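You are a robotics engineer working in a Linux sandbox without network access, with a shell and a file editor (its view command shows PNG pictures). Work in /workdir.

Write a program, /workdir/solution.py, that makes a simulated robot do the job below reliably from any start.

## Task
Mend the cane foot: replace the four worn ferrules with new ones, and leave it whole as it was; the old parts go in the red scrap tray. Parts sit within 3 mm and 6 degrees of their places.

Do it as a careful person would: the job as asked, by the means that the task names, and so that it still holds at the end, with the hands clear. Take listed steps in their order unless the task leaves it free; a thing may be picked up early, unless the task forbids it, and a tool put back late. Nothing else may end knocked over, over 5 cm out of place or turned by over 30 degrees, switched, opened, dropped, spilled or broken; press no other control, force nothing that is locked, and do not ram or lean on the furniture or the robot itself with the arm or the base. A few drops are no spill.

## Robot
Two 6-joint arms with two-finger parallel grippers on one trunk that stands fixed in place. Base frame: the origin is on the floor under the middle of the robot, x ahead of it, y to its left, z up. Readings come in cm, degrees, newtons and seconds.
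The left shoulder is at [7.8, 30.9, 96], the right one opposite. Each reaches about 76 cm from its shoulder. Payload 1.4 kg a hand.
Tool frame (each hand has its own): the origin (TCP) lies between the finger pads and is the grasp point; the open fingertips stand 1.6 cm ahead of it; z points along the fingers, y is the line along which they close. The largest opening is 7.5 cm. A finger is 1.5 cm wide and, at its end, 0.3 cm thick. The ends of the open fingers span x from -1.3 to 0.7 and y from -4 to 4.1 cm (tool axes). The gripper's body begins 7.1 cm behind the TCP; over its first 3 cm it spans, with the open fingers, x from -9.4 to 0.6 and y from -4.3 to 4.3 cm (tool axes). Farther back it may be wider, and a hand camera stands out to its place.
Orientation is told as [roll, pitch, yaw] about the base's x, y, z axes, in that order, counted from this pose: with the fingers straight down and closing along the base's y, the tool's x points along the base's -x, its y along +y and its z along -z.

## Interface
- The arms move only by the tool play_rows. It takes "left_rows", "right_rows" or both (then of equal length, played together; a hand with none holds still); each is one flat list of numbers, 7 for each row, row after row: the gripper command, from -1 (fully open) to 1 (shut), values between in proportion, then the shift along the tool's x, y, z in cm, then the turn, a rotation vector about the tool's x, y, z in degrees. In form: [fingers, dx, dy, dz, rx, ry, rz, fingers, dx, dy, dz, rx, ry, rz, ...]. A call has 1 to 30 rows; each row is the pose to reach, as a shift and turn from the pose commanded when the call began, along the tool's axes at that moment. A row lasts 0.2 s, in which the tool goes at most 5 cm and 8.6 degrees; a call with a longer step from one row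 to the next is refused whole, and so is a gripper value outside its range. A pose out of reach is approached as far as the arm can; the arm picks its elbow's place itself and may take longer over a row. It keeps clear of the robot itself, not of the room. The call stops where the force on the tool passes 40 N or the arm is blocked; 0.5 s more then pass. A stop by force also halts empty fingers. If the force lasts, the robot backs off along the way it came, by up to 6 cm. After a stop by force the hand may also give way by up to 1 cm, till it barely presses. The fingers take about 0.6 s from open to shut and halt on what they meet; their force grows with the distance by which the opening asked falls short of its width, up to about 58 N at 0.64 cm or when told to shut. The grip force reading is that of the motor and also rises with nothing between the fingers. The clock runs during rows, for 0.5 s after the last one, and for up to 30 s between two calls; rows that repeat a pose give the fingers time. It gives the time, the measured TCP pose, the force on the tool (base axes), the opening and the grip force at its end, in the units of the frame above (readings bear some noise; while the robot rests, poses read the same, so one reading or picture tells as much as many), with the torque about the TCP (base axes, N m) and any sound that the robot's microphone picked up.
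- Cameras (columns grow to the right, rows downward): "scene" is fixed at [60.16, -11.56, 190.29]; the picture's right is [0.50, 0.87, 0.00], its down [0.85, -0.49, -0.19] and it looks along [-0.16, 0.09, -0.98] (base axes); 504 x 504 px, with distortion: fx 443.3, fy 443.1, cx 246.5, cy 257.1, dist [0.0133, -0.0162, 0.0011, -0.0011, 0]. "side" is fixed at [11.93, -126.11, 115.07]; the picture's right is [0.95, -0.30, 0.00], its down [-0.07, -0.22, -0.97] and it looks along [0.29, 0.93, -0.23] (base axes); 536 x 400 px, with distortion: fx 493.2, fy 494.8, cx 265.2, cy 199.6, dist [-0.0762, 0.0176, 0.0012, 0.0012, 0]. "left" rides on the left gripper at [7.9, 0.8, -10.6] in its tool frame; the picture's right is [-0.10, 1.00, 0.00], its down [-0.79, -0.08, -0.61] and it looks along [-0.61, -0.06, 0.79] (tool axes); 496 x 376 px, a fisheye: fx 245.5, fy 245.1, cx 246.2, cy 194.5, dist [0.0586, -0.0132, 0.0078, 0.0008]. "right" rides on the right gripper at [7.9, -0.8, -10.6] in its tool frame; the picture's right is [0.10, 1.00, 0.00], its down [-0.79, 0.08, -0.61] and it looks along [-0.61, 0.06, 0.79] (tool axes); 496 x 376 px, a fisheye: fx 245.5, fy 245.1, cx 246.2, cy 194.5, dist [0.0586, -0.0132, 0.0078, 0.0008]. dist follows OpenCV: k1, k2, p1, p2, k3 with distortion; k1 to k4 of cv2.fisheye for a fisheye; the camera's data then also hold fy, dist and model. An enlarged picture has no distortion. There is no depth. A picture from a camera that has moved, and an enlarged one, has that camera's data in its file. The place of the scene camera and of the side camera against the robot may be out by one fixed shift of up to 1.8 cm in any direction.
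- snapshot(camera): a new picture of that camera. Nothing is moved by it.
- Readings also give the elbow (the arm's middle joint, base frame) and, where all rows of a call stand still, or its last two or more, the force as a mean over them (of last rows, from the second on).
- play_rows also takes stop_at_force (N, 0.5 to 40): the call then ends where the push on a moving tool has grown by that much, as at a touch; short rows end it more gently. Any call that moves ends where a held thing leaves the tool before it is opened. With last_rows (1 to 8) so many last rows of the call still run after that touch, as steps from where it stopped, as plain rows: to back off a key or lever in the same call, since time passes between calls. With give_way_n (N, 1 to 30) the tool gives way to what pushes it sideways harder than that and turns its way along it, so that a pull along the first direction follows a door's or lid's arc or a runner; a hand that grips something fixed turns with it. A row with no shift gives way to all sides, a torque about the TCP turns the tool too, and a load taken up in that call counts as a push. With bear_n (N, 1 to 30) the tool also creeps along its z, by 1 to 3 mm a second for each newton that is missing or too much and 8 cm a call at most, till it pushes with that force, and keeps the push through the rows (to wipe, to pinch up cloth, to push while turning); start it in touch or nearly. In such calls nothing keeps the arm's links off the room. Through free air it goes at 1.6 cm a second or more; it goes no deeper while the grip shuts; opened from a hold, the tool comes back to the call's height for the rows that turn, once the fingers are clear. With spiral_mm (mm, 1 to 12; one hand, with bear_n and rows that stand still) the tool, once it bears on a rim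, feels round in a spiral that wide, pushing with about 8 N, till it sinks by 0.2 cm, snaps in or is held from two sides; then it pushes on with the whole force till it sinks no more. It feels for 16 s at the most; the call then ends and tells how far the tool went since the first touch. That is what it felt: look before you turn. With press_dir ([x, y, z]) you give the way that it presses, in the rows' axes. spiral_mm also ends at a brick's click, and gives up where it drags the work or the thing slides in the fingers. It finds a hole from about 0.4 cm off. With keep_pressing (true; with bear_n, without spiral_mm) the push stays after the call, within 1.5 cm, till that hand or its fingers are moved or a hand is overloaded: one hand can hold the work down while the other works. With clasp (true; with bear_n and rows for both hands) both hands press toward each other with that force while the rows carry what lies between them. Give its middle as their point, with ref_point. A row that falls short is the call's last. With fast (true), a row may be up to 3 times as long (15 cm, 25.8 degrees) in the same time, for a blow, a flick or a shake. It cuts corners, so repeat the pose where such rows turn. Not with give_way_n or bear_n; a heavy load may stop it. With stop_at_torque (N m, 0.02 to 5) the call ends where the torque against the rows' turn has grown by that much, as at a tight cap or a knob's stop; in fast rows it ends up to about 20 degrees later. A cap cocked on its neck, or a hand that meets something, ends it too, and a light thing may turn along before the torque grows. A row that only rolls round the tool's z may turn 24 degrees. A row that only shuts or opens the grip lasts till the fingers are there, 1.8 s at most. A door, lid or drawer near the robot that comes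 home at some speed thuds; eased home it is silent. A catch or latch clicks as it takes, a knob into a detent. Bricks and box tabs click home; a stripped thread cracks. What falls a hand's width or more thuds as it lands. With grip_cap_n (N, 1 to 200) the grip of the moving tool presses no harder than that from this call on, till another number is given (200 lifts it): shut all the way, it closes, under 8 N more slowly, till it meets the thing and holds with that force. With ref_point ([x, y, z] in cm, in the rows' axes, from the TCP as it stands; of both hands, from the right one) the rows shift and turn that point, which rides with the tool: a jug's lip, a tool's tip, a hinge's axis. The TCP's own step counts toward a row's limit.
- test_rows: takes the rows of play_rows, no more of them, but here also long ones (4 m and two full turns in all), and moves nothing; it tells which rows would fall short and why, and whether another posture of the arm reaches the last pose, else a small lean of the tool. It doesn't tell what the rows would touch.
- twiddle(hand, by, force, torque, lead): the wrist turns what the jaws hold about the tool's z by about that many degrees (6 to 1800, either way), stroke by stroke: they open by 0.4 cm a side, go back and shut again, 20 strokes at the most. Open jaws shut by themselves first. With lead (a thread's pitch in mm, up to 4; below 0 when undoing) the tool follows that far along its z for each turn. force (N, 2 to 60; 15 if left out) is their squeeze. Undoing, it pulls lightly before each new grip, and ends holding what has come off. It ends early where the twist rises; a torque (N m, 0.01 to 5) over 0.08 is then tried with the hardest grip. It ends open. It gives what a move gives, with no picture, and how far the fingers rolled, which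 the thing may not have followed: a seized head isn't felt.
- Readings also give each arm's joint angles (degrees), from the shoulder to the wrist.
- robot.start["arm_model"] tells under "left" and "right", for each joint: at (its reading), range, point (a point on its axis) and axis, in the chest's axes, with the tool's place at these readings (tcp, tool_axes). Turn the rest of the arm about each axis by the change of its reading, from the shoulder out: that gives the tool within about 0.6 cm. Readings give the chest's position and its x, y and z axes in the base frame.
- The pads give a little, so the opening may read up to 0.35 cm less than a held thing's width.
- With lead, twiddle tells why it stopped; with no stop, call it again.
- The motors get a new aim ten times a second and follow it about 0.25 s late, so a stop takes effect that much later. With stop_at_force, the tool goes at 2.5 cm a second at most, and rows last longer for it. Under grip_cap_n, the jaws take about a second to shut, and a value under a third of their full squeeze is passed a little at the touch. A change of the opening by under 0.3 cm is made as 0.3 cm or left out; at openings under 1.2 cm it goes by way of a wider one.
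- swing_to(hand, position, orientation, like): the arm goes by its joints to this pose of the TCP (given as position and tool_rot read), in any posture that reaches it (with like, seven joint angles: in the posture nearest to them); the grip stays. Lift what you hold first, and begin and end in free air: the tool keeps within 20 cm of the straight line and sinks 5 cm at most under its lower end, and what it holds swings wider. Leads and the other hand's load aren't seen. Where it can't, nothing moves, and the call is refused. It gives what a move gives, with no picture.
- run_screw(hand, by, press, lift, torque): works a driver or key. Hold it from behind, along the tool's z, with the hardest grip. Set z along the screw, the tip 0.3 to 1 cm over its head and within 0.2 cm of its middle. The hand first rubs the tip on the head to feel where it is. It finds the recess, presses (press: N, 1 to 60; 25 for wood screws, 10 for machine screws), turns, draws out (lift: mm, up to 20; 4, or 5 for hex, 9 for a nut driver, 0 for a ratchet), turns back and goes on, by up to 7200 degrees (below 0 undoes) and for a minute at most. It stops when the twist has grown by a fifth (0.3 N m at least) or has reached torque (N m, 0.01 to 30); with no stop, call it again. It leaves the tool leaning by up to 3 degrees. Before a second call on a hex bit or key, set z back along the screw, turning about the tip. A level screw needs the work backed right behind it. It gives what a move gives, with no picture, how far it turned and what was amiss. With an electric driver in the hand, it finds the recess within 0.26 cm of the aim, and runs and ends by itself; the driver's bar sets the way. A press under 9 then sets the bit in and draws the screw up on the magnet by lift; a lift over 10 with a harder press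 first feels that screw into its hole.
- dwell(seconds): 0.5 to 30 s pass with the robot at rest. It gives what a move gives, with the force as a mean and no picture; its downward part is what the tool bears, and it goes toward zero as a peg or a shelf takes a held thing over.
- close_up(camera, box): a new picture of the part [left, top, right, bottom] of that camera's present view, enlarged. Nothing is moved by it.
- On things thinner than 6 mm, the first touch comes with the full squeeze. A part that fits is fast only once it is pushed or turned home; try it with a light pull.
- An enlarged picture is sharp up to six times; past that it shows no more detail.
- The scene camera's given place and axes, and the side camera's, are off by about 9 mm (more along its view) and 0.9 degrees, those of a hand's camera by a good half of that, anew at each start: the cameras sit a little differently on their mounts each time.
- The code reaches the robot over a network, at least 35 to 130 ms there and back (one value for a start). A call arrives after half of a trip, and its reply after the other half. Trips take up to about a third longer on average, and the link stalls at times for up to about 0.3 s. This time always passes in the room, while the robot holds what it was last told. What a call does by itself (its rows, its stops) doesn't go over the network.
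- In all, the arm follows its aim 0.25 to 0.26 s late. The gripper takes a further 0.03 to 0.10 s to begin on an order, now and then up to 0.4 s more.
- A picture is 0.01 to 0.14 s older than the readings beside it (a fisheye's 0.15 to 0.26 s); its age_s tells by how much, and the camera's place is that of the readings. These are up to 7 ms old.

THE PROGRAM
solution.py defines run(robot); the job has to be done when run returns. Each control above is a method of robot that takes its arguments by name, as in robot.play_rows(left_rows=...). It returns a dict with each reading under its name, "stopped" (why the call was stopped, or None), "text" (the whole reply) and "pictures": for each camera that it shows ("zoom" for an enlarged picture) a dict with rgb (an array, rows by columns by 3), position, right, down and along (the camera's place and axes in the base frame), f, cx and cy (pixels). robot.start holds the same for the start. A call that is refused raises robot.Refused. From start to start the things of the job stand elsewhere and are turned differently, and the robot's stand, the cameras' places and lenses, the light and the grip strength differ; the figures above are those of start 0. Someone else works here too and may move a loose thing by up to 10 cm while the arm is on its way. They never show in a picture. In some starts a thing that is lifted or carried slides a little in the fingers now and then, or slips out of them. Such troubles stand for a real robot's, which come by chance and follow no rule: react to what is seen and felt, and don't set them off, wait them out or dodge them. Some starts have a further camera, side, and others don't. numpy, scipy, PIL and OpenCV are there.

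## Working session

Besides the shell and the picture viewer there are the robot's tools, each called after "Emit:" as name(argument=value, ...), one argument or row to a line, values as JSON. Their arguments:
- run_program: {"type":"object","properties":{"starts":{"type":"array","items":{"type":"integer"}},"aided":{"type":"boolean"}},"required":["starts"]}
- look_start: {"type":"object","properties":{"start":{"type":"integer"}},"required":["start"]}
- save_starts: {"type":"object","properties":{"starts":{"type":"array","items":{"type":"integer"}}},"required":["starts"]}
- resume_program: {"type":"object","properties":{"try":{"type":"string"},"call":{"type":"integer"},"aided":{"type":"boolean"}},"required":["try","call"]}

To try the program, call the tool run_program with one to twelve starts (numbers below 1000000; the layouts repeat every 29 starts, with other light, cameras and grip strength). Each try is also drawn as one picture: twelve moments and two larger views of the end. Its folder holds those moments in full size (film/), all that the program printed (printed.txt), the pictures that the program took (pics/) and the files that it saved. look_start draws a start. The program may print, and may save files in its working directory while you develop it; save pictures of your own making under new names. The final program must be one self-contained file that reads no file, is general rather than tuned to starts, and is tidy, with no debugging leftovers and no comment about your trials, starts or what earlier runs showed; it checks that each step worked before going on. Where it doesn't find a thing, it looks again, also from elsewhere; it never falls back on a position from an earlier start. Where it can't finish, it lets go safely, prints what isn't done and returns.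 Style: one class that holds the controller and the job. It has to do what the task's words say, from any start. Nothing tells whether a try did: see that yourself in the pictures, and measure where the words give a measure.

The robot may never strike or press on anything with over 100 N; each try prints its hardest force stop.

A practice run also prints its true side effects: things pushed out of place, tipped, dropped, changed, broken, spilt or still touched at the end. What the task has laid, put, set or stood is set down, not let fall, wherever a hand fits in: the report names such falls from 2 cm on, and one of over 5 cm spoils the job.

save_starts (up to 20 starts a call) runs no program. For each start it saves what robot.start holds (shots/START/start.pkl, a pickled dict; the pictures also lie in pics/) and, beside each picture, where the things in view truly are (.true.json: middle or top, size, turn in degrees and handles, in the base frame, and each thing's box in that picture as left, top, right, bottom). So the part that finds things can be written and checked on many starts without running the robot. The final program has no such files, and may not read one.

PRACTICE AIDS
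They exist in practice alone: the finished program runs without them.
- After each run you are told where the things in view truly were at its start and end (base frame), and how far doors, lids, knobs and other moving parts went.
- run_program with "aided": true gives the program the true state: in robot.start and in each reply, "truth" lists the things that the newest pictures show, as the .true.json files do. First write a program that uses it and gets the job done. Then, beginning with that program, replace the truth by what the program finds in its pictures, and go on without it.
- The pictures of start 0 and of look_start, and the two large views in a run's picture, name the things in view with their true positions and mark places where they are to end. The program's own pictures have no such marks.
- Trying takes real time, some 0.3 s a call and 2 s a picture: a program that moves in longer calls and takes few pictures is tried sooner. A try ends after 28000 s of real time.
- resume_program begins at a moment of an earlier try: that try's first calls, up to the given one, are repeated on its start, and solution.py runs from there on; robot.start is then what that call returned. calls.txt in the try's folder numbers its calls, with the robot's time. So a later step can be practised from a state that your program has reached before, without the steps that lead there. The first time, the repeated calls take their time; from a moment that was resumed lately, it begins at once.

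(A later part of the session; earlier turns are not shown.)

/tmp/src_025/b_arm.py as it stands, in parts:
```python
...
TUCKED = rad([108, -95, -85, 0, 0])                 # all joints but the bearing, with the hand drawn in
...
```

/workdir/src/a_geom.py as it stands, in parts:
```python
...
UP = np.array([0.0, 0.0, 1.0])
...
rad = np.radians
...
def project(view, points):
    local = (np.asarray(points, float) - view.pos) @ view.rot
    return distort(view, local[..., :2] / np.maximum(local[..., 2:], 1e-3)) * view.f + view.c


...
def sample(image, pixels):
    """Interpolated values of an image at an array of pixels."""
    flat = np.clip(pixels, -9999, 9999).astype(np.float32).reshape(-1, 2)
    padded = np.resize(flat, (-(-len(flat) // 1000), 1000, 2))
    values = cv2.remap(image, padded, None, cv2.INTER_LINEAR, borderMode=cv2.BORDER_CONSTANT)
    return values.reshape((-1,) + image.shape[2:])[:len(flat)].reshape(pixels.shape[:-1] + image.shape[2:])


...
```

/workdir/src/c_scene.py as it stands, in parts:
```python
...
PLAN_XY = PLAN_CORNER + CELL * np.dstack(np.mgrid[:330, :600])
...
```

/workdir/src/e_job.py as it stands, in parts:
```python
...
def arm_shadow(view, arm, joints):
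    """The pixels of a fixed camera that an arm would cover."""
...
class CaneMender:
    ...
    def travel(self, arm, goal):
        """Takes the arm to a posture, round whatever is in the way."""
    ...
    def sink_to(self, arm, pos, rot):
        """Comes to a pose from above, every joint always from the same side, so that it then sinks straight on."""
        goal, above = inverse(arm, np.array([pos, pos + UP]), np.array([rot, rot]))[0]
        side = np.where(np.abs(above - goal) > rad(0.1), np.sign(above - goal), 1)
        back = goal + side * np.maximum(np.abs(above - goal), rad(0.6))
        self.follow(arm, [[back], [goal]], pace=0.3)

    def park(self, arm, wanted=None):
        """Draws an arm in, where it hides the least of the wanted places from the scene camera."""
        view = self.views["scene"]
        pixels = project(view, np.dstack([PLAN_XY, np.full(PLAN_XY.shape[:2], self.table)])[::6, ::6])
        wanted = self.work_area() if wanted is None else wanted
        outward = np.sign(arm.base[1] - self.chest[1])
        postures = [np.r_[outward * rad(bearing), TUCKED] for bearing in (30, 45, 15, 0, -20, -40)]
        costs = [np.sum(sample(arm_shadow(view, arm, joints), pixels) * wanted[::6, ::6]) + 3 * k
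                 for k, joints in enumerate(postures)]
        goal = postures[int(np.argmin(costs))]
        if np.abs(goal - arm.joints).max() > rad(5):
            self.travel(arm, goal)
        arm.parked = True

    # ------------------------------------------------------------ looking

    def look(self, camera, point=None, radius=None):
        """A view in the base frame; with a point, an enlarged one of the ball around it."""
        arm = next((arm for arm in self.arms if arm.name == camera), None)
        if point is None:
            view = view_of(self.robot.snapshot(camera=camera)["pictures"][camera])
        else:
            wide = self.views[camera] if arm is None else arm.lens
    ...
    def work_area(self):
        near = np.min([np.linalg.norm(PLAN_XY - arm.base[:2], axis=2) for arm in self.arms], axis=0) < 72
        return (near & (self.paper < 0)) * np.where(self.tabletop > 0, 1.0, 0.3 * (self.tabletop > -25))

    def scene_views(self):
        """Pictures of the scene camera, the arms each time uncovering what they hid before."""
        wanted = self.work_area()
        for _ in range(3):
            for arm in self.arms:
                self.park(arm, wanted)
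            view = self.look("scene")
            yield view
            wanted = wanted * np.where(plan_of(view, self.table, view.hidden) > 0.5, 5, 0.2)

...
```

```bash
cd /workdir && cat src/d_plan.py src/b_arm.py
```

```text
from c_scene import *


# ---------------------------------------------------------------- room for the hand

FOOT_HEIGHT = 12.4                          # from the table to a seated ferrule's top
ROD_TOP = 0.8                               # from a seated ferrule's middle to the top of the leg in it
FULL_OPENING = 7.5
FIRM_GRIP, LIGHT_GRIP = 200, 3              # N; off its leg, a ferrule gives in a firm grip and no longer fits
RELAY = 3.0                                 # what laying a ferrule down and taking it anew adds to a plan's cost
HOVER = 5.0                                 # how far above a grasp the hand stops to look
PINCH = np.array([-0.2, 0.0, 0.7])          # where the pads meet a ferrule, in the tool frame
LENS = np.array([7.9, 0.0, -10.6])          # roughly where a hand's camera is, in the tool frame
LYING = rad(82)                             # between the vertical and the axis of a ferrule that lies flat
HEAD, NECK, WAIST = 1.4, 1.05, -0.4         # places along a ferrule's axis at which it is taken

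# Balls (x, y, z, radius) that cover the hand, in the tool frame. A finger's y counts from its pad.
FINGER_BALLS = np.array([
    (-0.35, 0.15, 1.35, 0.25), (0.35, 0.15, 1.3, 0.25), (-1.2, 0.2, 0.4, 0.35), (0.35, 0.2, 0.2, 0.35),
    (-2.2, 0.4, -1.2, 0.55), (0.1, 0.4, -1.2, 0.6), (-3.2, 0.7, -3.0, 0.8), (-0.3, 0.8, -3.0, 1.0),
    (-1.0, 1.9, -5.8, 1.8), (-4.4, 1.2, -5.6, 1.4), (-8.2, 0.6, -6.5, 1.1)])
BODY_BALLS = np.array([(x, y, -8.7, 1.9) for x in (-7.6, -4.4, -1.2) for y in (-2.6, 2.6)] + [
    (-4.4, 0, -12, 3.2), (2, 0, -12, 0.7), (5, 0, -12, 0.7), (-4, 0, -4.6, 0.0), (9, 0, -12, 2.3)])
PALM, CAMERA = -12, -11                     # the last two of these, counted from the end of all the arm's balls


def arm_balls(arm, joints, opening, hold=None):
    """Balls that cover the hand, what it holds, and the arm; the last three are the upper arm's."""
    finger = FINGER_BALLS + [0, opening / 2, 0, 0]
    load = [] if hold is None else [(*(hold.pos + s * hold.axis), 1.6) for s in (-1, 1)]
    hand = np.vstack([finger, finger * [1, -1, 1, 1], *load, BODY_BALLS])
    doubt = 0.06 * np.maximum(np.linalg.norm(hand[:, :3], axis=1) - 2, 0)
    pos, rot = forward(arm, joints)
    shoulder, elbow, neck, wrist = np.moveaxis(skeleton(arm, joints), -2, 0)
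    pitch = joints[..., 1:4].sum(axis=-1)[..., None]
    motor = wrist + 5.5 * (np.cos(pitch) * UP - np.sin(pitch) * heading(joints[..., 0]))
    links = [wrist, motor, *np.linspace(neck, elbow, 5), *np.linspace(elbow, shoulder, 4)[1:]]
    centres = np.concatenate([pos[..., None, :] + hand[:, :3] @ np.swapaxes(rot, -1, -2), np.stack(links, axis=-2)], -2)
    return centres, np.r_[hand[:, 3] + doubt, 4.5, 5.0, [6.0] * 5, [5.0] * 3]


def block(pos, half, rot=np.eye(3), rounding=0.0, soft=False):
    """A rounded box that is in the way. Touching a soft one does no harm, but may spoil a grasp."""
    return Record(pos=np.asarray(pos, float), half=np.asarray(half, float), rot=rot, rounding=rounding, soft=soft)


def bar(a, b, radius, soft=False):
    return block((a + b) / 2, [0, 0, np.linalg.norm(b - a) / 2], frame_along(unit(b - a)), radius, soft)


def distance_to(obstacle, points):
    beyond = np.abs((points - obstacle.pos) @ obstacle.rot) - obstacle.half
    x, y, z = np.moveaxis(beyond, -1, 0)
    outside = np.maximum(beyond, 0)
    inside = np.minimum(np.maximum(np.maximum(x, y), z), 0)
    return np.sqrt(np.einsum("...i,...i", outside, outside)) + inside - obstacle.rounding


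def gaps(room, arm, joints, opening, hold=None):
    """For each posture, the smallest gaps to the table, to hard things and to soft things."""
    centres, radii = arm_balls(arm, joints, opening, hold)
    palm, camera, upper_arm = centres[:, PALM], centres[:, CAMERA], centres[:, -4:]
    hard = np.linalg.norm(upper_arm - camera[:, None], axis=2).min(axis=1) - 7.5
    hard = np.minimum(hard, distance_to(room.plate, palm) - 9.3)        # as far as the robot keeps it from itself
    centres, radii = centres[:, :-3], radii[:-3]
    height = centres[..., 2] - room.table
    soft = np.min((height - 2.5 * plan_value(room.paper, centres)) / 2.7 - radii, axis=1)
    for obstacle in room.blocks:
        which = np.flatnonzero(distance_to(obstacle, palm) < 30)
        least = soft if obstacle.soft else hard
        least[which] = np.minimum(least[which], np.min(distance_to(obstacle, centres[which]) - radii, axis=1))
    return np.min(height - radii, axis=1), hard, soft


def pose_costs(room, arm, pos, rot, opening, rises=(0, HOVER / 2, HOVER)):
    """How awkward each tool pose is, the way straight down to it included; infinite where it can't be done."""
    costs = np.full(len(pos), np.inf)
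    which = np.flatnonzero((rot[:, 2, 2] < -np.cos(rad(66))) & (np.abs(rot[:, 2, 1]) < 0.3))
    joints, margin = inverse(arm, pos[which] + np.multiply.outer(rises, UP)[:, None], rot[which])
    margin = margin.min(axis=0)
    reached = margin > rad(4)
    if not reached.any():
        return costs
    which, joints, margin = which[reached], joints[:, reached], margin[reached]
    table, hard, soft = (gap.reshape(len(rises), -1).min(axis=0) for gap in gaps(room, arm, joints.reshape(-1, 6), opening))
    sight = pos[which] + np.multiply.outer([0.3, 0.45, 0.6, 0.75], rot[which] @ LENS + HOVER * UP)
    clear = np.min([distance_to(obstacle, sight).min(axis=0) for obstacle in room.blocks if not obstacle.soft], axis=0)
    cost = (3 * np.maximum(1 - margin / rad(16), 0) ** 2 + 4 * np.maximum(0.55 - table, 0)
            + 3 * np.maximum(1 - hard / 2, 0) ** 2 + 2 * np.maximum(0.7 - soft, 0) + 2 * np.maximum(1.3 - clear, 0)
            + 3 * np.abs(rot[which, 2, 1]) + (rot[which, 2, 0] + 0.25) ** 2 + 0.1 * joints[0, :, 5] ** 2
            + 6 * np.maximum(-joints[0, :, 2] - rad(128), 0))
    for miss in room.missed:                # what has gone wrong once is next tried another way
        cost += 2 * ((np.linalg.norm(pos[which] - miss.pos, axis=1) < 4)
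                     & (np.linalg.norm(rot[which] - miss.rot, axis=(1, 2)) < 0.6))
    costs[which] = np.where((table > 0.15) & (hard > 0), cost, np.inf)
    return costs


def ferrule_axis(way, tilt):
    way, tilt = np.broadcast_arrays(way, tilt)
    return np.sin(tilt)[..., None] * heading(way) + np.cos(tilt)[..., None] * UP


def hold_across(slope, place, pinch=PINCH):
    """A ferrule between the pads; it would stand mouth down with the tool tilted by slope."""
    axis = -np.array([np.sin(slope), 0, np.cos(slope)])
    return Record(pos=pinch - place * axis, axis=axis, width=3.2, cost=1.5 if place == WAIST else 0.0)


def hold_askew(way, tilt):
    """A lying ferrule end to end or aslant between the pads, for places where the hand can't turn far enough."""
    return Record(pos=PINCH + [0, 0, 0.2], axis=ferrule_axis(way, LYING) @ tool_rotation(0, tilt),
                  width=4.0 * abs(np.sin(way)) + 3.2 * abs(np.cos(way)), cost=1.5 + 3 * abs(np.sin(2 * way)))


def place_held(hold):
    """Where the pads are on a ferrule: how far along its axis, and how far off it."""
    offset = PINCH - hold.pos
    return offset @ hold.axis, np.linalg.norm(np.cross(offset, hold.axis))


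NECK_HOLDS = [hold_across(slope, NECK) for slope in rad(np.arange(-180, 180, 5))]
HOLDS = (NECK_HOLDS + [hold_across(slope, WAIST) for slope in rad(np.arange(-180, 180, 5))]
         + list(map(hold_askew, *grid(rad([-155, -115, -90, -65, -25, 25, 65, 90, 115, 155]), rad([5, 20, 35, 45])))))


def tool_poses(hold, places, axes):
    """The tool poses that put a held ferrule at each place with each axis: one for every roll about that axis."""
    first = unit(np.cross([0, 1.0, 0] if abs(hold.axis[1]) < 0.7 else UP, hold.axis))
    inside = np.stack([np.cross(hold.axis, first), -first, hold.axis])
    rot = frame_along(axes)[:, None] @ (turn(rad(np.arange(0, 360, 7.5))[:, None] * UP) @ inside)
    return places[:, None] - rot @ hold.pos, rot


def best_poses(room, arm, holds, places, axes, **how):
    """For each hold and each pose of the ferrule: the least cost, and the tool pose that has it."""
    pos, rot = (np.array(part) for part in zip(*(tool_poses(hold, places, axes) for hold in holds)))
    costs = np.empty(pos.shape[:3])
    for width in {hold.width for hold in holds}:
        some = np.array([hold.width == width for hold in holds])
        costs[some] = pose_costs(room, arm, pos[some].reshape(-1, 3), rot[some].reshape(-1, 3, 3), width + 1.6,
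                                 **how).reshape(costs[some].shape)
    best = (*np.indices(costs.shape[:2]), np.argmin(costs, axis=2))
    return costs[best], pos[best], rot[best]


def resting_height(axis):
    """How high a ferrule's middle is when its lowest point touches the ground."""
    radius, place = np.concatenate(FERRULE).T
    return np.max(radius * np.hypot(axis[..., :1], axis[..., 1:2]) - place * axis[..., 2:], axis=-1)


def stays_put(axis):
    """Whether a ferrule that is let go with this axis stays as it is: standing, or lying flat."""
    return (np.abs(axis[..., 2]) > np.cos(rad(18))) | (np.abs(axis[..., 2] - np.cos(LYING)) < 0.1)


def route(room, arm, goal):
    """The stretches of a short, safe way from the arm's posture to the goal, or None."""
    def ways_out(joints):
        pos, rot = forward(arm, joints)
        rises = np.array([3.0, 7, 12, 18])[:, None]
        raised, margin = inverse(arm, pos + rises * UP - rises ** 2 / 40 * heading(joints[0]), np.tile(rot, (4, 1, 1)))
        return [joints, *raised[margin > 0], np.r_[joints[0], TUCKED]]

    corners = np.array([(arm.joints, a, b, goal) for a in ways_out(arm.joints) for b in ways_out(goal)])
    stretches = [np.linspace(corners[:, k], corners[:, k + 1], count, axis=1) for k, count in enumerate((8, 30, 8))]
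    paths = np.concatenate(stretches, axis=1)
    gap = np.min(gaps(room, arm, paths.reshape(-1, 6), arm.opening, arm.hold), axis=0).reshape(len(paths), -1)
    risk = 12 * np.exp(-np.maximum(gap, -5) / 0.8)
    if arm.hold:                            # what slips out should stay on the table
        places = forward(arm, paths)[0]
        height = places[..., 2] - room.table
        risk += 0.1 * height + 0.3 * np.maximum(0.7 * height + 2 - plan_value(room.tabletop, places), 0)
    cost = np.sum(row_counts(arm, paths) * (1 + risk[:, 1:]), axis=1)
    best = int(np.argmin(cost))
    if gap[best].min() < min(0, gap[best, 0], gap[best, -1]) - 0.7:
        return None
    return [stretch[best] for stretch in stretches if np.ptp(stretch[best], axis=0).max() > 1e-6]
from a_geom import *


# ---------------------------------------------------------------- the arms
# Joint vectors: bearing, upper arm's rise, elbow, wrist pitch, wrist yaw, wrist roll.

FINGERS_AHEAD = np.array([[0.0, 0, 1], [0, 1, 0], [-1, 0, 0]])
TUCKED = rad([108, -95, -85, 0, 0])                 # all joints but the bearing, with the hand drawn in
FRICTION = rad([0.35, 0.8, 0.85, 1.1, 0.6, 0.6])    # how far a moving joint trails its command, to begin with

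STIFFNESS = np.array([80.0, 80, 80, 10, 10, 10])    # N m per radian


def read_pose(reading, hand):
    rot = Rotation.from_euler("xyz", reading[hand + "_tool_rot"], degrees=True).as_matrix() @ FINGERS_DOWN
    return np.array(reading[hand + "_position"], float), rot


def arm_geometry(start, hand):
    """Link lengths and joint limits, from the robot's own model."""
    model = start["arm_model"][hand]
    real = np.linalg.norm(model["axis"], axis=1) > 0.5
    axes = unit(np.array(model["axis"])[real])
    points = np.array(model["point"])[real] + start["chest position"]
    tcp = np.array(model["tcp"]) + start["chest position"]
    rot = Rotation.from_matrix(np.array(model["tool_axes"]).T).as_matrix()
    ahead = unit((points[3] - points[0]) * [1, 1, 0])
    wrist = points[4] + axes[4] * (axes[4] @ (points[5] - points[4]))
    places = [(p - points[0]) @ ahead + 1j * p[2] for p in (*points[1:4], wrist)]
    arm = Record(base=points[0] * [1, 1, 0], shoulder=places[0], links=np.abs(np.diff(places)),
                 wrist=(wrist - tcp) @ rot, limits=np.tile([[-9.0], [9.0]], 6))
    joints = inverse(arm, tcp, rot)[0]
    signs = np.sign(np.sum(axes * turn_vector(forward(arm, joints + 0.01 * np.eye(6))[1] @ rot.T), axis=1))
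    travel = rad(np.array(model["range"])[real] - np.array(model["at"])[real, None])
    arm.limits = np.sort(joints + signs * travel.T, axis=0)
    return arm


def skeleton(arm, joints):
    """The shoulder, elbow, pitch joint and wrist centre."""
    steps = arm.links * np.exp(1j * np.cumsum(joints[..., 1:4], axis=-1))
    places = arm.shoulder + np.concatenate([0 * steps[..., :1], np.cumsum(steps, axis=-1)], axis=-1)
    return arm.base + places.real[..., None] * heading(joints[..., :1]) + places.imag[..., None] * UP


def forward(arm, joints):
    angles = np.stack([-joints[..., 1:4].sum(axis=-1), joints[..., 4], joints[..., 5]], axis=-1)
    wrist = Rotation.from_euler("YZX", angles.reshape(-1, 3)).as_matrix().reshape(angles.shape + (3,))
    rot = turn(joints[..., :1] * UP) @ wrist @ FINGERS_AHEAD
    return skeleton(arm, joints)[..., 3, :] - rot @ arm.wrist, rot


def inverse(arm, pos, rot):
    """The joints for tool poses, and how far they are from the nearest limit (below zero: out of reach)."""
    wrist = pos + rot @ arm.wrist - arm.base
    bearing = np.arctan2(wrist[..., 1], wrist[..., 0])
    m = turn(-bearing[..., None] * UP) @ rot @ FINGERS_AHEAD.T
    pitch = np.arctan2(m[..., 2, 0], m[..., 0, 0])
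    yaw, roll = np.arcsin(np.clip(m[..., 1, 0], -1, 1)), np.arctan2(-m[..., 1, 2], m[..., 1, 1])
    upper, fore, neck = arm.links
    span = np.hypot(wrist[..., 0], wrist[..., 1]) + 1j * wrist[..., 2] - neck * np.exp(1j * pitch) - arm.shoulder
    elbow = -np.arccos(np.clip((np.abs(span) ** 2 - upper ** 2 - fore ** 2) / (2 * upper * fore), -1, 0.995))
    rise = np.angle(span / (upper + fore * np.exp(1j * elbow)))
    joints = np.stack([bearing, rise, elbow, pitch - rise - elbow, yaw, roll], axis=-1)
    margin = np.minimum(joints - arm.limits[0], arm.limits[1] - joints).min(axis=-1)
    return joints, np.minimum(margin, rad(4) * (upper + fore - 0.5 - np.abs(span)))


def strain(arm, joints, force):
    """How far past a posture the joints must be commanded for the tool to exert a force, and no twist."""
    levers = (forward(arm, joints + 1e-4 * np.eye(6))[0] - forward(arm, joints)[0]) / 1e-4 / 100
    return levers @ force / STIFFNESS


def row_counts(arm, path):
    """How many rows each step of a path of postures takes at full speed."""
    pos, rot = forward(arm, path)
    cosine = (np.sum(rot[..., 1:, :, :] * rot[..., :-1, :, :], axis=(-1, -2)) - 1) / 2
    return np.maximum(np.linalg.norm(np.diff(pos, axis=-2), axis=-1) / 4.2, np.arccos(np.clip(cosine, -1, 1)) / rad(7.4))


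def paced(arm, path, pace):
    """One posture for each row along a path, setting off and arriving gently."""
    if len(path) == 2:
        path = np.linspace(*path, 8)
    run = np.r_[0, np.cumsum(row_counts(arm, path))] / pace
    for count in range(1, 999):
        rows = np.arange(count)
        strides = np.minimum(1, np.minimum((rows + 1) / 1.5, (count - rows) / 2.5))
        if strides.sum() >= run[-1]:
            break
    return np.stack([np.interp(np.cumsum(strides) / strides.sum() * run[-1], run, joint) for joint in path.T], axis=1)
```

```bash
cd /workdir && python - <<'E'
import re
p='src/e_job.py'; s=open(p).read()
old=s[s.index("    def park(self, arm, wanted=None):"):s.index("    # ------------------------------------------------------------ looking")]
new='''    def park(self, arm, wanted=None):
        """Draws an arm in on its own side, or else where it hides the least of the wanted places of the table."""
        view = self.views["scene"]
        pixels = project(view, np.dstack([PLAN_XY, np.full(PLAN_XY.shape[:2], self.table)])[::6, ::6])
        bearings = (30, 45, 15) if wanted is None else (30, 45, 15, 0, -20, -40)
        wanted = (self.work_area() if wanted is None else wanted)[::6, ::6]
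        outward = np.sign(arm.base[1] - self.chest[1])
        postures = [np.r_[outward * rad(bearing), TUCKED] for bearing in bearings]
        best = int(np.argmin([np.sum(sample(arm_shadow(view, arm, joints), pixels) * wanted) + 3 * k
                              for k, joints in enumerate(postures)]))
        if np.abs(postures[best] - arm.joints).max() > rad(5):
            self.travel(arm, postures[best])
        arm.parked = bearings[best] > 0

'''
s=s.replace(old,new)
s=s.replace("        for _ in range(3):\n            self.sink_to(arm, pos + 3 * UP, rot)","        for _ in range(4):\n            self.sink_to(arm, pos + 3 * UP, rot)")
open(p,'w').write(s)
E
python dev/build.py dbg && (time python dev/mock.py 15 4) 2>&1 | tail -20; grep -n "Trouble" /tmp/mock_15.txt /tmp/mock_4.txt
```

```text
15 fitted 4 scrap 4 t 380 wall 104 relays 3 gap (0.07, 'cane', 253) [] [] Done: four new ferrules are fitted, and the worn ones are in the scrap tray.
4 fitted 4 scrap 4 t 315 wall 70 relays 2 gap (0.0, 'cane', 259) ['rim 0.23', 'rim 0.21', 'rim 0.21', 'rim 0.45', 'rim 0.71', 'rim 0.60', 'rim 0.43'] [] Done: four new ferrules are fitted, and the worn ones are in the scrap tray.

real	2m54.658s
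user	2m42.917s
sys	0m11.490s
```

```bash
cd /workdir && cat src/a_geom.py src/c_scene.py
```

```text
"""Mend a four-legged cane foot: pull off the worn ferrules, scrap them, push on new ones.

Lengths are in cm and angles in radians, unless a name or comment says degrees.
A ferrule's axis points from its open mouth to its head.
"""
from contextlib import contextmanager, suppress
from itertools import chain
from types import SimpleNamespace as Record

import cv2
import numpy as np
from scipy.linalg import block_diag
from scipy.spatial.transform import Rotation

HANDS = ("left", "right")
UP = np.array([0.0, 0.0, 1.0])
FINGERS_DOWN = np.diag([-1.0, 1.0, -1.0])
rad = np.radians

# The parts. A solid is a list of convex pieces, each a list of (radius, place along the axis).
FERRULE = ([(1.2, -2.0), (1.4, 0.85)], [(1.4, 0.85), (1.6, 1.05), (1.6, 1.85), (1.45, 2.0)])
ROD = ([(0.8, -3.6), (0.8, 0.0)],)      # the straight end of a leg, from its top down


# ---------------------------------------------------------------- geometry

def unit(v):
    v = np.asarray(v, float)
    return v / (np.linalg.norm(v, axis=-1, keepdims=True) + 1e-12)


def turn(vector):
    """Rotation matrices of rotation vectors."""
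    vector = np.asarray(vector, float)
    return Rotation.from_rotvec(vector.reshape(-1, 3)).as_matrix().reshape(vector.shape[:-1] + (3, 3))


def turn_vector(matrix):
    return Rotation.from_matrix(matrix).as_rotvec()


def turn_between(a, b):
    """The smallest rotation that takes direction a to direction b."""
    return turn(unit(np.cross(a, b)) * angle_between(a, b))


def angle_between(a, b):
    return np.arccos(np.clip(np.sum(unit(a) * unit(b), axis=-1), -1, 1))


def frame_along(axis):
    """Rotations whose third column is the axis, and whose first is level."""
    first = unit(np.cross(UP + [1e-6, 0, 0], axis))
    return np.stack([first, np.cross(axis, first), axis], axis=-1)


def heading(angle):
    angle = np.asarray(angle, float)
    return np.stack([np.cos(angle), np.sin(angle), 0 * angle], axis=-1)


def tool_rotation(azimuth, tilt, lean=0.0):
    """Fingers pointing down, tipped by tilt toward the azimuth, then leant sideways about that direction."""
    azimuth, tilt, lean = (np.asarray(a, float)[..., None] for a in np.broadcast_arrays(azimuth, tilt, lean))
    return turn(azimuth * UP) @ turn(lean * [1, 0, 0]) @ turn(tilt * [0, -1, 0]) @ FINGERS_DOWN


def grid(*values):
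    """Every combination of the values, as one flat array for each."""
    return [a.ravel() for a in np.meshgrid(*values, indexing="ij")]


# ---------------------------------------------------------------- cameras

def view_of(picture):
    u, _, v = np.linalg.svd(np.array([picture["right"], picture["down"], picture["along"]], float).T)
    return Record(rgb=np.asarray(picture["rgb"]), pos=np.array(picture["position"], float), rot=u @ v,
                  f=np.array([picture["f"], picture.get("fy", picture["f"])], float),
                  c=np.array([picture["cx"], picture["cy"]], float),
                  model=picture.get("model"), dist=picture.get("dist"), slopes={},
                  hidden=np.zeros(np.shape(picture["rgb"])[:2], np.float32))


def distort(view, xy):
    """From the ideal image plane to the lens's."""
    r2 = np.sum(xy ** 2, axis=-1, keepdims=True)
    if view.model == "fisheye":
        r = np.sqrt(r2) + 1e-9
        t = np.arctan(r)
        return xy * t / r * np.polyval([*view.dist[::-1], 1.0], t * t)
    if view.model == "radial":
        k1, k2, p1, p2, k3 = view.dist
        r2 = np.minimum(r2, 1.5)
        slant = 2 * (xy[..., :1] * p2 + xy[..., 1:] * p1)
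        return xy * (np.polyval([k3, k2, k1, 1.0], r2) + slant) + r2 * [p2, p1]
    return xy


def project(view, points):
    local = (np.asarray(points, float) - view.pos) @ view.rot
    return distort(view, local[..., :2] / np.maximum(local[..., 2:], 1e-3)) * view.f + view.c


def on_level(view, pixels, height):
    """Where the rays through these pixels meet a level plane."""
    goal = (np.asarray(pixels, float) - view.c) / view.f
    xy = goal.copy()
    for _ in range(20):
        xy = xy + (goal - distort(view, xy))
    ray = np.concatenate([xy, np.ones_like(xy[..., :1])], axis=-1) @ view.rot.T
    return view.pos + ray * (height - view.pos[2]) / ray[..., 2:]


def in_picture(view, pixels, margin=2):
    height, width = view.rgb.shape[:2]
    return np.all((pixels > margin) & (pixels < np.array([width, height]) - 1 - margin), axis=-1)


def sample(image, pixels):
    """Interpolated values of an image at an array of pixels."""
    flat = np.clip(pixels, -9999, 9999).astype(np.float32).reshape(-1, 2)
    padded = np.resize(flat, (-(-len(flat) // 1000), 1000, 2))
    values = cv2.remap(image, padded, None, cv2.INTER_LINEAR, borderMode=cv2.BORDER_CONSTANT)
    return values.reshape((-1,) + image.shape[2:])[:len(flat)].reshape(pixels.shape[:-1] + image.shape[2:])


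def tones(rgb):
    """Log brightness, and warmth (log of red over blue), which shadows hardly lower."""
    rgb = rgb.astype(np.float32) + 10
    return np.dstack([np.log(rgb.mean(axis=2)), np.log(rgb[..., 0] / rgb[..., 2])])


# ---------------------------------------------------------------- fitting outlines to pictures

def solid_outline(solid, count=130, floor=-np.inf):
    """An outline function for a turned solid: points on its silhouette, and outward normals in the picture.

    Whatever lies lower along the axis than floor is left out."""
    angles = np.linspace(0, 2 * np.pi, 96, endpoint=False)
    pieces = [np.concatenate([r * heading(angles) + s * UP for r, s in rings]) for rings in solid]

    def outline(view, pos, rot):
        hulls = []
        for piece in pieces:
            pixels = project(view, pos + piece @ rot.T)
            order = cv2.convexHull(pixels.astype(np.float32), returnPoints=False).ravel()
            order = np.append(order, order[0])
            hulls.append((piece[order], pixels[order]))
        spacing = sum(np.linalg.norm(np.diff(p, axis=0), axis=1).sum() for _, p in hulls) / count
        points, normals = [], []
        for k, (corners, pixels) in enumerate(hulls):
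            steps = np.diff(pixels, axis=0)
            run = np.r_[0, np.cumsum(np.linalg.norm(steps, axis=1))]
            at = np.arange(spacing / 2, run[-1], spacing)
            side = np.searchsorted(run, at) - 1
            part = ((at - run[side]) / (run[side + 1] - run[side]))[:, None]
            point = corners[side] + part * (corners[side + 1] - corners[side])
            pixel = pixels[side] + part * steps[side]
            normal = unit(steps[side, ::-1] * [1, -1])
            normal *= np.sign(np.sum(normal * (pixel - pixels.mean(axis=0)), axis=1))[:, None]
            keep = point[:, 2] > floor
            for _, other in hulls[:k] + hulls[k + 1:]:
                other = other.astype(np.float32)
                keep &= [cv2.pointPolygonTest(other, (float(u), float(v)), True) < -1 for u, v in pixel]
            points.append(point[keep])
            normals.append(normal[keep])
        return pos + np.concatenate(points) @ rot.T, np.concatenate(normals)

    return outline


def joined_outline(*outlines):
    return lambda view, pos, rot: tuple(map(np.concatenate, zip(*(outline(view, pos, rot) for outline in outlines))))


def line_outline(lines, spacing=0.2):
    """An outline function for fixed polylines; outward is to the left of their way in the picture."""
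    starts, ways = [], []
    for line in lines:
        for a, b in zip(line[:-1], line[1:]):
            count = max(1, round(np.linalg.norm(b - a) / spacing))
            starts += [a + (b - a) * (k + 0.5) / count for k in range(count)]
            ways += [unit(b - a)] * count
    starts, ways = np.array(starts), np.array(ways)

    def outline(view, pos, rot):
        points = pos + starts @ rot.T
        along = project(view, points + 0.01 * ways @ rot.T) - project(view, points)
        return points, unit(along[:, ::-1] * [1, -1])

    return outline


def edge_strength(view, pixels, normals, blur, shade):
    """How much the picture looks like the rim of a thing of that shade at each pixel, from about 0 to 1."""
    blur = 2 ** (round(2 * np.log2(blur)) / 2)
    if blur not in view.slopes:
        smooth = cv2.GaussianBlur(tones(view.rgb), (0, 0), blur) * np.float32(2.5 * blur / 8)
        view.slopes[blur] = np.dstack([cv2.Sobel(smooth, -1, 1, 0), cv2.Sobel(smooth, -1, 0, 1)])
    slopes = sample(view.slopes[blur], pixels)
    nx, ny = normals[:, :1].astype(np.float32), normals[:, 1:].astype(np.float32)
    across = slopes[..., :2] * nx + slopes[..., 2:] * ny
    along = np.abs(slopes[..., :2] * ny - slopes[..., 2:] * nx)
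    light, warm = across[..., 0], across[..., 1]
    if shade == "black":
        step = light + 1.5 * np.maximum(warm, -0.1)
    elif shade == "grey":
        step = np.abs(light) + np.maximum(2.5 * warm, -warm)
    else:
        step = 1.5 * np.abs(light) + 1.5 * np.abs(warm)
    return np.maximum(np.tanh((step - 0.7 * (along[..., 0] + along[..., 1])) / 0.6), -0.2)


def linearise(view, outline, pos, rot, basis):
    """The outline's visible pixels, their normals, how they move with each column of the basis, and their share."""
    points, normals = outline(view, pos, rot)
    pixels = project(view, points)
    seen = in_picture(view, pixels, 3) & (sample(view.hidden, pixels) < 0.5)
    points, normals, pixels = points[seen], normals[seen], pixels[seen]
    moves = basis[:3].T[:, None] + np.cross(basis[3:].T[:, None], points - pos)
    return pixels, normals, (project(view, points + 0.01 * moves) - pixels) / 0.01, seen.mean()


def fit_outline(view, outline, pos, rots, spread, lean, shade, frame=np.eye(3), tries=3, flaw=lambda pos, rot: 0):
    """The pose near pos and one of the rots at which the outline best follows the picture's edges.

    spread (cm) and lean (radians) tell how unsure the given pose is along and about the frame's axes.
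    The result's score is about 1 for a crisp, whole outline, less the flaw of that pose."""
    rng = np.random.default_rng(0)
    basis = block_diag(frame * spread, frame * lean)

    def posed(rot, z):
        change = basis @ z
        return pos + change[:3], turn(change[3:]) @ rot

    def search(rot, z, offsets, blur):
        pixels, normals, motion, _ = linearise(view, outline, *posed(rot, z), basis)
        if len(pixels) < 12:
            return z + offsets, np.full(len(offsets), -1.0), np.zeros((len(offsets), 2))
        some = slice(None, None, max(1, len(pixels) // 50))
        moved = (offsets @ motion[:, some].reshape(6, -1)).reshape(len(offsets), -1, 2)
        score = edge_strength(view, pixels[some] + moved, normals[some], blur, shade).mean(axis=1)
        return z + offsets, score - 0.006 * np.sum((z + offsets) ** 2, axis=1), moved.mean(axis=1)

    pixels, _, motion, _ = linearise(view, outline, pos, rots[0], basis)
    best = Record(pos=pos, rot=rots[0], axis=rots[0][:, 2], score=0.0, rank=-1.0)
    if len(pixels) < 12:
        return best
    reach = np.sqrt(np.mean(np.sum(motion ** 2, axis=2), axis=1)) + 1e-6
    coarse = float(np.clip(reach.max() / 7, 1.5, np.ptp(pixels, axis=0).max() / 18 + 1.5))
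    offsets = rng.normal(size=(max(1200, 7000 // len(rots)), 6)) * np.where(reach > 0.6 * reach.max(), 1.5, 0.9)
    zs, scores, shifts = map(np.concatenate, zip(*(search(rot, np.zeros(6), offsets, coarse) for rot in rots)))
    rots = np.repeat(rots, len(offsets), axis=0)
    for _ in range(tries):
        first = int(np.argmax(scores))
        z, rot, cloud = zs[first], rots[first], np.diag(np.minimum(1.0, 2.5 * coarse / reach))
        scores[(np.linalg.norm(shifts - shifts[first], axis=1) < 3 * coarse) & (rots[:, :, 2] @ rot[:, 2] > 0.8)] = -9
        for blur in np.geomspace(coarse, 1.4, 5):
            tried, score, _ = search(rot, z, rng.normal(size=(500, len(cloud))) @ cloud, blur)
            elite = tried[np.argsort(-score)[:25]]
            z = elite[:8].mean(axis=0)
            cloud = np.vstack([(elite - z) / 4, np.diag(np.minimum(0.3, 0.3 * blur / reach))])
        for width in (4.0, 3.0, 2.0, 2.0):
            z = z + snap_to_edges(view, *linearise(view, outline, *posed(rot, z), basis)[:3], z, width, shade)
        place, rot = posed(rot, z)
        pixels, normals, _, seen = linearise(view, outline, place, rot, basis)
        if len(pixels) >= 12:
            score = float(edge_strength(view, pixels, normals, 1.4, shade).mean()) * min(1.0, seen / 0.45)
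            score -= flaw(place, rot)
            if score - 0.004 * z @ z > best.rank:
                best = Record(pos=place, rot=rot, axis=unit(rot[:, 2]), score=score, rank=score - 0.004 * z @ z)
    return best


def snap_to_edges(view, pixels, normals, motion, z, width, shade):
    """One least-squares step that lays the outline on the nearest edges, to a fraction of a pixel."""
    if len(pixels) < 12:
        return np.zeros(6)
    offsets = np.arange(-width - 1, width + 1.01, 0.5)
    line = pixels + offsets[:, None, None] * normals
    smooth = cv2.GaussianBlur(view.rgb.astype(np.float32), (0, 0), 1.0)
    slope = np.linalg.norm(sample(smooth, line + 0.5 * normals) - sample(smooth, line - 0.5 * normals), axis=2)
    peak = np.argmax(slope[1:-1] * np.exp(-0.5 * (offsets[1:-1, None] / width) ** 2), axis=0) + 1
    column = np.arange(len(pixels))
    before, top, after = (slope[peak + k, column] for k in (-1, 0, 1))
    found = offsets[peak] + 0.5 * np.clip((after - before) / (2 * (2 * top - before - after) + 1e-6), -1, 1)
    trust = np.clip(edge_strength(view, line[peak, column], normals, 1.4, shade), 0, 1) * 40 / len(pixels)
    trust *= top >= np.maximum(before, after) - 0.5
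    slopes = np.sum(motion * normals, axis=2).T
    step = np.zeros(6)
    for scale in (width, width / 2, width / 3, width / 3):
        weight = 4 * trust / (1 + ((found - slopes @ step) / scale) ** 2) ** 2
        step = np.linalg.solve(slopes.T * weight @ slopes + np.eye(6), slopes.T @ (weight * found) - z)
    return step
from b_arm import *


# ---------------------------------------------------------------- finding things on the table

LEG_PLACES = np.array([[-6.0, -8.5, 0], [-6, 8.5, 0], [6, 8.5, 0], [6, -8.5, 0]])
TRAY_HALF, TRAY_HEIGHT = np.array([10.0, 7.5]), 3.5
BOARD_HALF, BOARD_HEIGHT = 6.25, 1.2
PEG_PLACES = np.array([[-3.0, -3, 0], [-3, 3, 0], [3, 3, 0], [3, -3, 0]])
CELL = 1 / 3                                # of the plan, a picture of the work area from straight above
PLAN_CORNER = np.array([-15.0, -100.0])
PLAN_XY = PLAN_CORNER + CELL * np.dstack(np.mgrid[:330, :600])


def plan_of(view, height, image=None):
    points = np.dstack([PLAN_XY, np.full(PLAN_XY.shape[:2], height)])
    return sample(view.rgb if image is None else image, project(view, points))


def plan_value(plan, points):
    return sample(plan.astype(np.float32), (np.asarray(points)[..., :2] - PLAN_CORNER)[..., ::-1] / CELL)


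def ring_mean(plan, inner, outer):
    radius = np.hypot(*np.mgrid[-12:13, -12:13]) * CELL
    ring = ((radius >= inner) & (radius <= outer)).astype(np.float32)
    return cv2.filter2D(plan.astype(np.float32), -1, ring / ring.sum())


def peaks(plan, count, apart):
    """The highest points of a plan, no two closer than apart, as x, y and value."""
    plan, found = plan.copy(), []
    for _ in range(count):
        row, column = np.unravel_index(np.argmax(plan), plan.shape)
        found.append([*PLAN_XY[row, column], plan[row, column]])
        cv2.circle(plan, (int(column), int(row)), int(apart / CELL), -9.0, -1)
    return np.array(found)


def redness(rgb):
    """Above 0.25 on the tray, near zero on grey, below zero on wood."""
    logs = np.log(rgb.astype(np.float32) + 10)
    return logs[..., 0] - 2 * logs[..., 1] + logs[..., 2]


def depth_inside(mask):
    """How far each place of a plan lies inside a region; below zero outside it."""
    mask = mask.astype(np.uint8)
    inside, outside = (np.minimum(cv2.distanceTransform(m, cv2.DIST_L2, 5), 999) for m in (mask, 1 - mask))
    return CELL * (inside - outside)


def largest_region(mask):
    count, labels, stats, _ = cv2.connectedComponentsWithStats(mask.astype(np.uint8))
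    return labels == 1 + np.argmax(stats[1:, cv2.CC_STAT_AREA]) if count > 1 else labels > 0


def filled_hull(mask):
    filled = np.zeros(mask.shape, np.uint8)
    if mask.any():
        cv2.fillConvexPoly(filled, cv2.convexHull(cv2.findNonZero(mask.astype(np.uint8))), 1)
    return filled > 0


def best_rectangle(evidence):
    """How deep each place of a plan lies inside the rectangle that takes in the most evidence."""
    places, values = PLAN_XY[::3, ::3].reshape(-1, 2), evidence[::3, ::3].ravel()
    middle, fits = np.median(places[values > 0.5], axis=0), []
    for yaw in rad(np.arange(0, 90, 1)):
        axes = turn(yaw * UP)[:2, :2]
        cells, bounds = ((places - middle) @ axes + 250).astype(int), np.array([[235, 235], [265, 265]])
        for k in (0, 1, 0, 1):
            band = (cells[:, 1 - k] >= bounds[0, 1 - k]) & (cells[:, 1 - k] < bounds[1, 1 - k])
            sums = np.r_[0, np.cumsum(np.bincount(cells[:, k], values * band))]
            high = np.argmax(sums - np.minimum.accumulate(sums))
            bounds[:, k] = high - np.argmin(sums[high::-1]), high
        fits.append((np.ptp(sums[bounds[:, 1]]), axes, bounds - 250))
    _, axes, (low, high) = max(fits, key=lambda fit: fit[0])
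    local = (PLAN_XY - middle) @ axes
    return np.minimum(local - low, high - local).min(axis=2)


def table_regions(view, table):
    """How deep each place lies inside the table's top, and inside the leaflet that stands on it."""
    plan = plan_of(view, table)
    light, warmth = np.moveaxis(tones(plan), 2, 0)
    wood = (warmth > 0.55) & (redness(plan) < -0.05)
    lit = np.percentile(light[wood], 80)
    seen = plan_of(view, table, 1 - view.hidden) > 0.5
    evidence = np.clip((light - lit + 0.55) / 0.4, -1, 1)
    evidence = np.where(wood | (evidence < 0), evidence, 0.4 * (light > lit))
    top = best_rectangle(evidence * seen * (redness(plan) < 0.25) - 0.02)
    pale = (warmth < 0.5) & (light > lit - 0.3) & seen
    printed = ring_mean(pale, 0, 3) * ring_mean(pale & (light > ring_mean(light, 0, 1) + 0.08), 0, 4)
    paper = filled_hull(largest_region(ring_mean(pale & (top > 0) & (ring_mean(printed > 0.04, 0, 4) > 0.1), 0, 1) > 0.7))
    return top, depth_inside(paper)


def rubber_spots(plan):
    """How much each place looks like a ferrule: a dull or dark patch among warm or bright tones."""
    light, warmth = np.moveaxis(tones(plan), 2, 0)
    darker, duller = (ring_mean(tone, 2.3, 3.3) - ring_mean(tone, 0, 1.2) for tone in (light, np.minimum(warmth, 0.9)))
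    contrast = duller + 0.25 * np.minimum(darker, 1) + 2 * np.minimum(darker + 0.1, 0)
    ground = ring_mean((warmth > 0.55) | (light > np.percentile(light, 90)), 2.3, 4)
    return contrast * np.minimum(ground / 0.7, 1) * (ring_mean(plan.any(axis=2), 0, 2) > 0.99)


def looks_worn(view, ferrule):
    """Worn ferrules are grey, hardly darker than the table; new ones are black."""
    ways = heading(rad(np.arange(0, 360, 15)))
    light = tones(view.rgb)[..., 0]
    own, around = (sample(light, project(view, ferrule.pos + reach * ways)) for reach in (0.8, 2.8))
    return bool(np.median(own) - np.percentile(around, 60) > -0.5)


def shifted(plan, offset):
    """The plan's values at an offset from each place."""
    return cv2.warpAffine(plan, np.c_[np.eye(2), -offset[1::-1] / CELL], plan.shape[::-1])


def guess_cane(view, height):
    """The tops of four worn ferrules on the corners of the foot's rectangle, and how clear the faintest is.

    A worn top is a colourless bull's-eye: a bright dot, a dark ring and a pale rim."""
    plan = plan_of(view, height)
    light, warmth = np.moveaxis(tones(plan), 2, 0)
    ways = heading(rad(np.arange(0, 360, 45)))
    ring = np.array([shifted(light, 0.8 * way) for way in ways])
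    rim = np.array([shifted(light, 1.25 * way) for way in ways])
    eyes = np.minimum(light - ring.max(axis=0), 0.15) + np.minimum(np.sort(rim - ring, axis=0)[2], 0.05)
    eyes -= np.maximum(ring_mean(warmth, 0, 1.3) - 0.5, 0) + np.maximum(ring.std(axis=0) - 0.06, 0)
    tops = peaks(eyes, 30, 2.5)[:, :2] @ [1, 1j]
    first, second = (ends[:, None] for ends in grid(tops, tops))
    shape = LEG_PLACES @ [1, 1j, 0]
    stretch = (first - second) / 2 / shape[0]
    corners = (first + second) / 2 + stretch * shape
    corners = np.dstack([corners.real, corners.imag, np.full(corners.shape, height)])
    clearness = plan_value(cv2.dilate(eyes, np.ones((3, 3))), corners)
    score = np.where(np.abs(np.abs(stretch[:, 0]) - 1) < 0.18, clearness.min(axis=1) + clearness.mean(axis=1), -9)
    best = int(np.argmax(score))
    return view.pos + (corners[best] - view.pos) / np.abs(stretch[best]), float(clearness[best].min())


def find_tray(view, table, area):
    """The tray's middle and yaw whose silhouette best covers the red in a picture, and the share of it seen red."""
    reddest = cv2.blur(((redness(plan_of(view, table + 2)) > 0.25) & area).astype(np.float32), (45, 45))
    middle, around = peaks(reddest, 1, 1)[0], np.arange(-21, 21.1, 0.75)
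    pixels = project(view, np.r_[middle[:2], table + TRAY_HEIGHT] + np.c_[tuple(grid(around, around, [0]))])
    pixels = pixels[in_picture(view, pixels) & (sample(view.hidden, pixels) < 0.5)]
    if len(pixels) < 20:
        return Record(share=0.0)
    colours = sample(cv2.blur(view.rgb, (3, 3)), pixels)[None]
    red, warmth = redness(colours)[0], tones(colours)[0, :, 1]
    evidence = np.clip((red - 0.18) / 0.15, -1, 1) * np.where(red > 0.18, 1, np.clip((warmth - 0.4) / 0.2, 0, 1))
    levels = [((on_level(view, pixels, table + height) @ [1, 1j, 0]).astype(np.complex64), TRAY_HALF - inset)
              for height, inset in ((TRAY_HEIGHT, 0.0), (0.5, 0.7))]
    rng = np.random.default_rng(0)
    tried = np.c_[middle[:2] + 2.5 * rng.normal(size=(1500, 2)), rng.uniform(0, np.pi, 1500)]
    for width in (1.0, 0.5, 0.25, 0.1, 0.0):
        inside = False
        for places, half in levels:
            local = (places - (tried[:, :2] @ [1, 1j])[:, None]) * np.exp(-1j * tried[:, 2:])
            inside = inside | (np.abs(local.real) < half[0]) & (np.abs(local.imag) < half[1])
        order = np.argsort(1.5 * np.linalg.norm(tried[:, :2] - middle[:2], axis=1) - inside @ evidence)
        share = np.sum(evidence[inside[order[0]]] > 0.5) / max(inside[order[0]].sum(), 60)
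        tried = np.repeat(tried[order[:15]], 15, axis=0) + width * rng.normal(size=(225, 3)) * [1, 1, 0.1]
    return Record(pos=np.r_[tried[0, :2], table], yaw=tried[0, 2], share=float(share))


def depth_in_tray(tray, points):
    """How far inside the tray's rim the points lie, as seen from above."""
    return np.min(TRAY_HALF - np.abs((points[..., :2] - tray.pos[:2]) @ turn(tray.yaw * UP)[:2, :2]), axis=-1)


def tray_has_moved(view, tray):
    """Whether red shows well outside the place where the tray stood, or wood well inside it."""
    height, depth = tray.pos[2] + 2, depth_in_tray(tray, PLAN_XY)
    plan = plan_of(view, height)
    red, wood = redness(plan) > 0.25, (redness(plan) < -0.05) & (tones(plan)[..., 1] > 0.55)
    amiss = (red & (depth < -2) & (depth > -12)) | (wood & (depth > 2))
    return np.sum(amiss & (plan_of(view, height, view.hidden) < 0.5)) * CELL ** 2 > 8


def find_board(view, table, area):
    """The peg board is wood on wood: it is told by its straight rim and its four pegs."""
    plan = plan_of(view, table + BOARD_HEIGHT)
    light, warmth = np.moveaxis(tones(plan), 2, 0)
    wood = cv2.erode(((warmth > 0.6) & (redness(plan) < 0.1)).astype(np.float32), np.ones((3, 3)))
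    smooth = cv2.GaussianBlur(light, (0, 0), 0.7)
    slope = np.dstack([cv2.Sobel(smooth, -1, 0, 1), cv2.Sobel(smooth, -1, 1, 0)]) / 8
    knobs = np.minimum(ring_mean(np.minimum(np.linalg.norm(slope, axis=2), 0.08) * wood, 0.3, 1.0), 0.04)
    offsets = CELL * np.dstack(np.mgrid[-32:33, -32:33]) @ [1, 1j]
    best = Record(score=-1.0)
    for yaw in rad(np.arange(0, 90, 4)):
        local, score = offsets * np.exp(-1j * yaw), 0
        for across, along, normal in ((local.real, local.imag, yaw), (local.imag, local.real, yaw + np.pi / 2)):
            edge = np.abs(slope @ heading(normal)[:2]) - np.abs(slope @ heading(normal + np.pi / 2)[:2])
            rim = (np.abs(np.abs(across) - BOARD_HALF - 0.1) < 0.35) & (np.abs(along) < BOARD_HALF)
            score = score + cv2.filter2D((np.clip(edge, -0.04, 0.04) * wood).astype(np.float32), -1, rim / rim.sum())
        pegs = np.min([shifted(knobs, turn(yaw * UP) @ peg) for peg in PEG_PLACES], axis=0)
        x, y, value = peaks((score + pegs) * area, 1, 1)[0]
        if value > best.score:
            best = Record(pos=np.array([x, y, table]), yaw=yaw, score=value)
    return best
```

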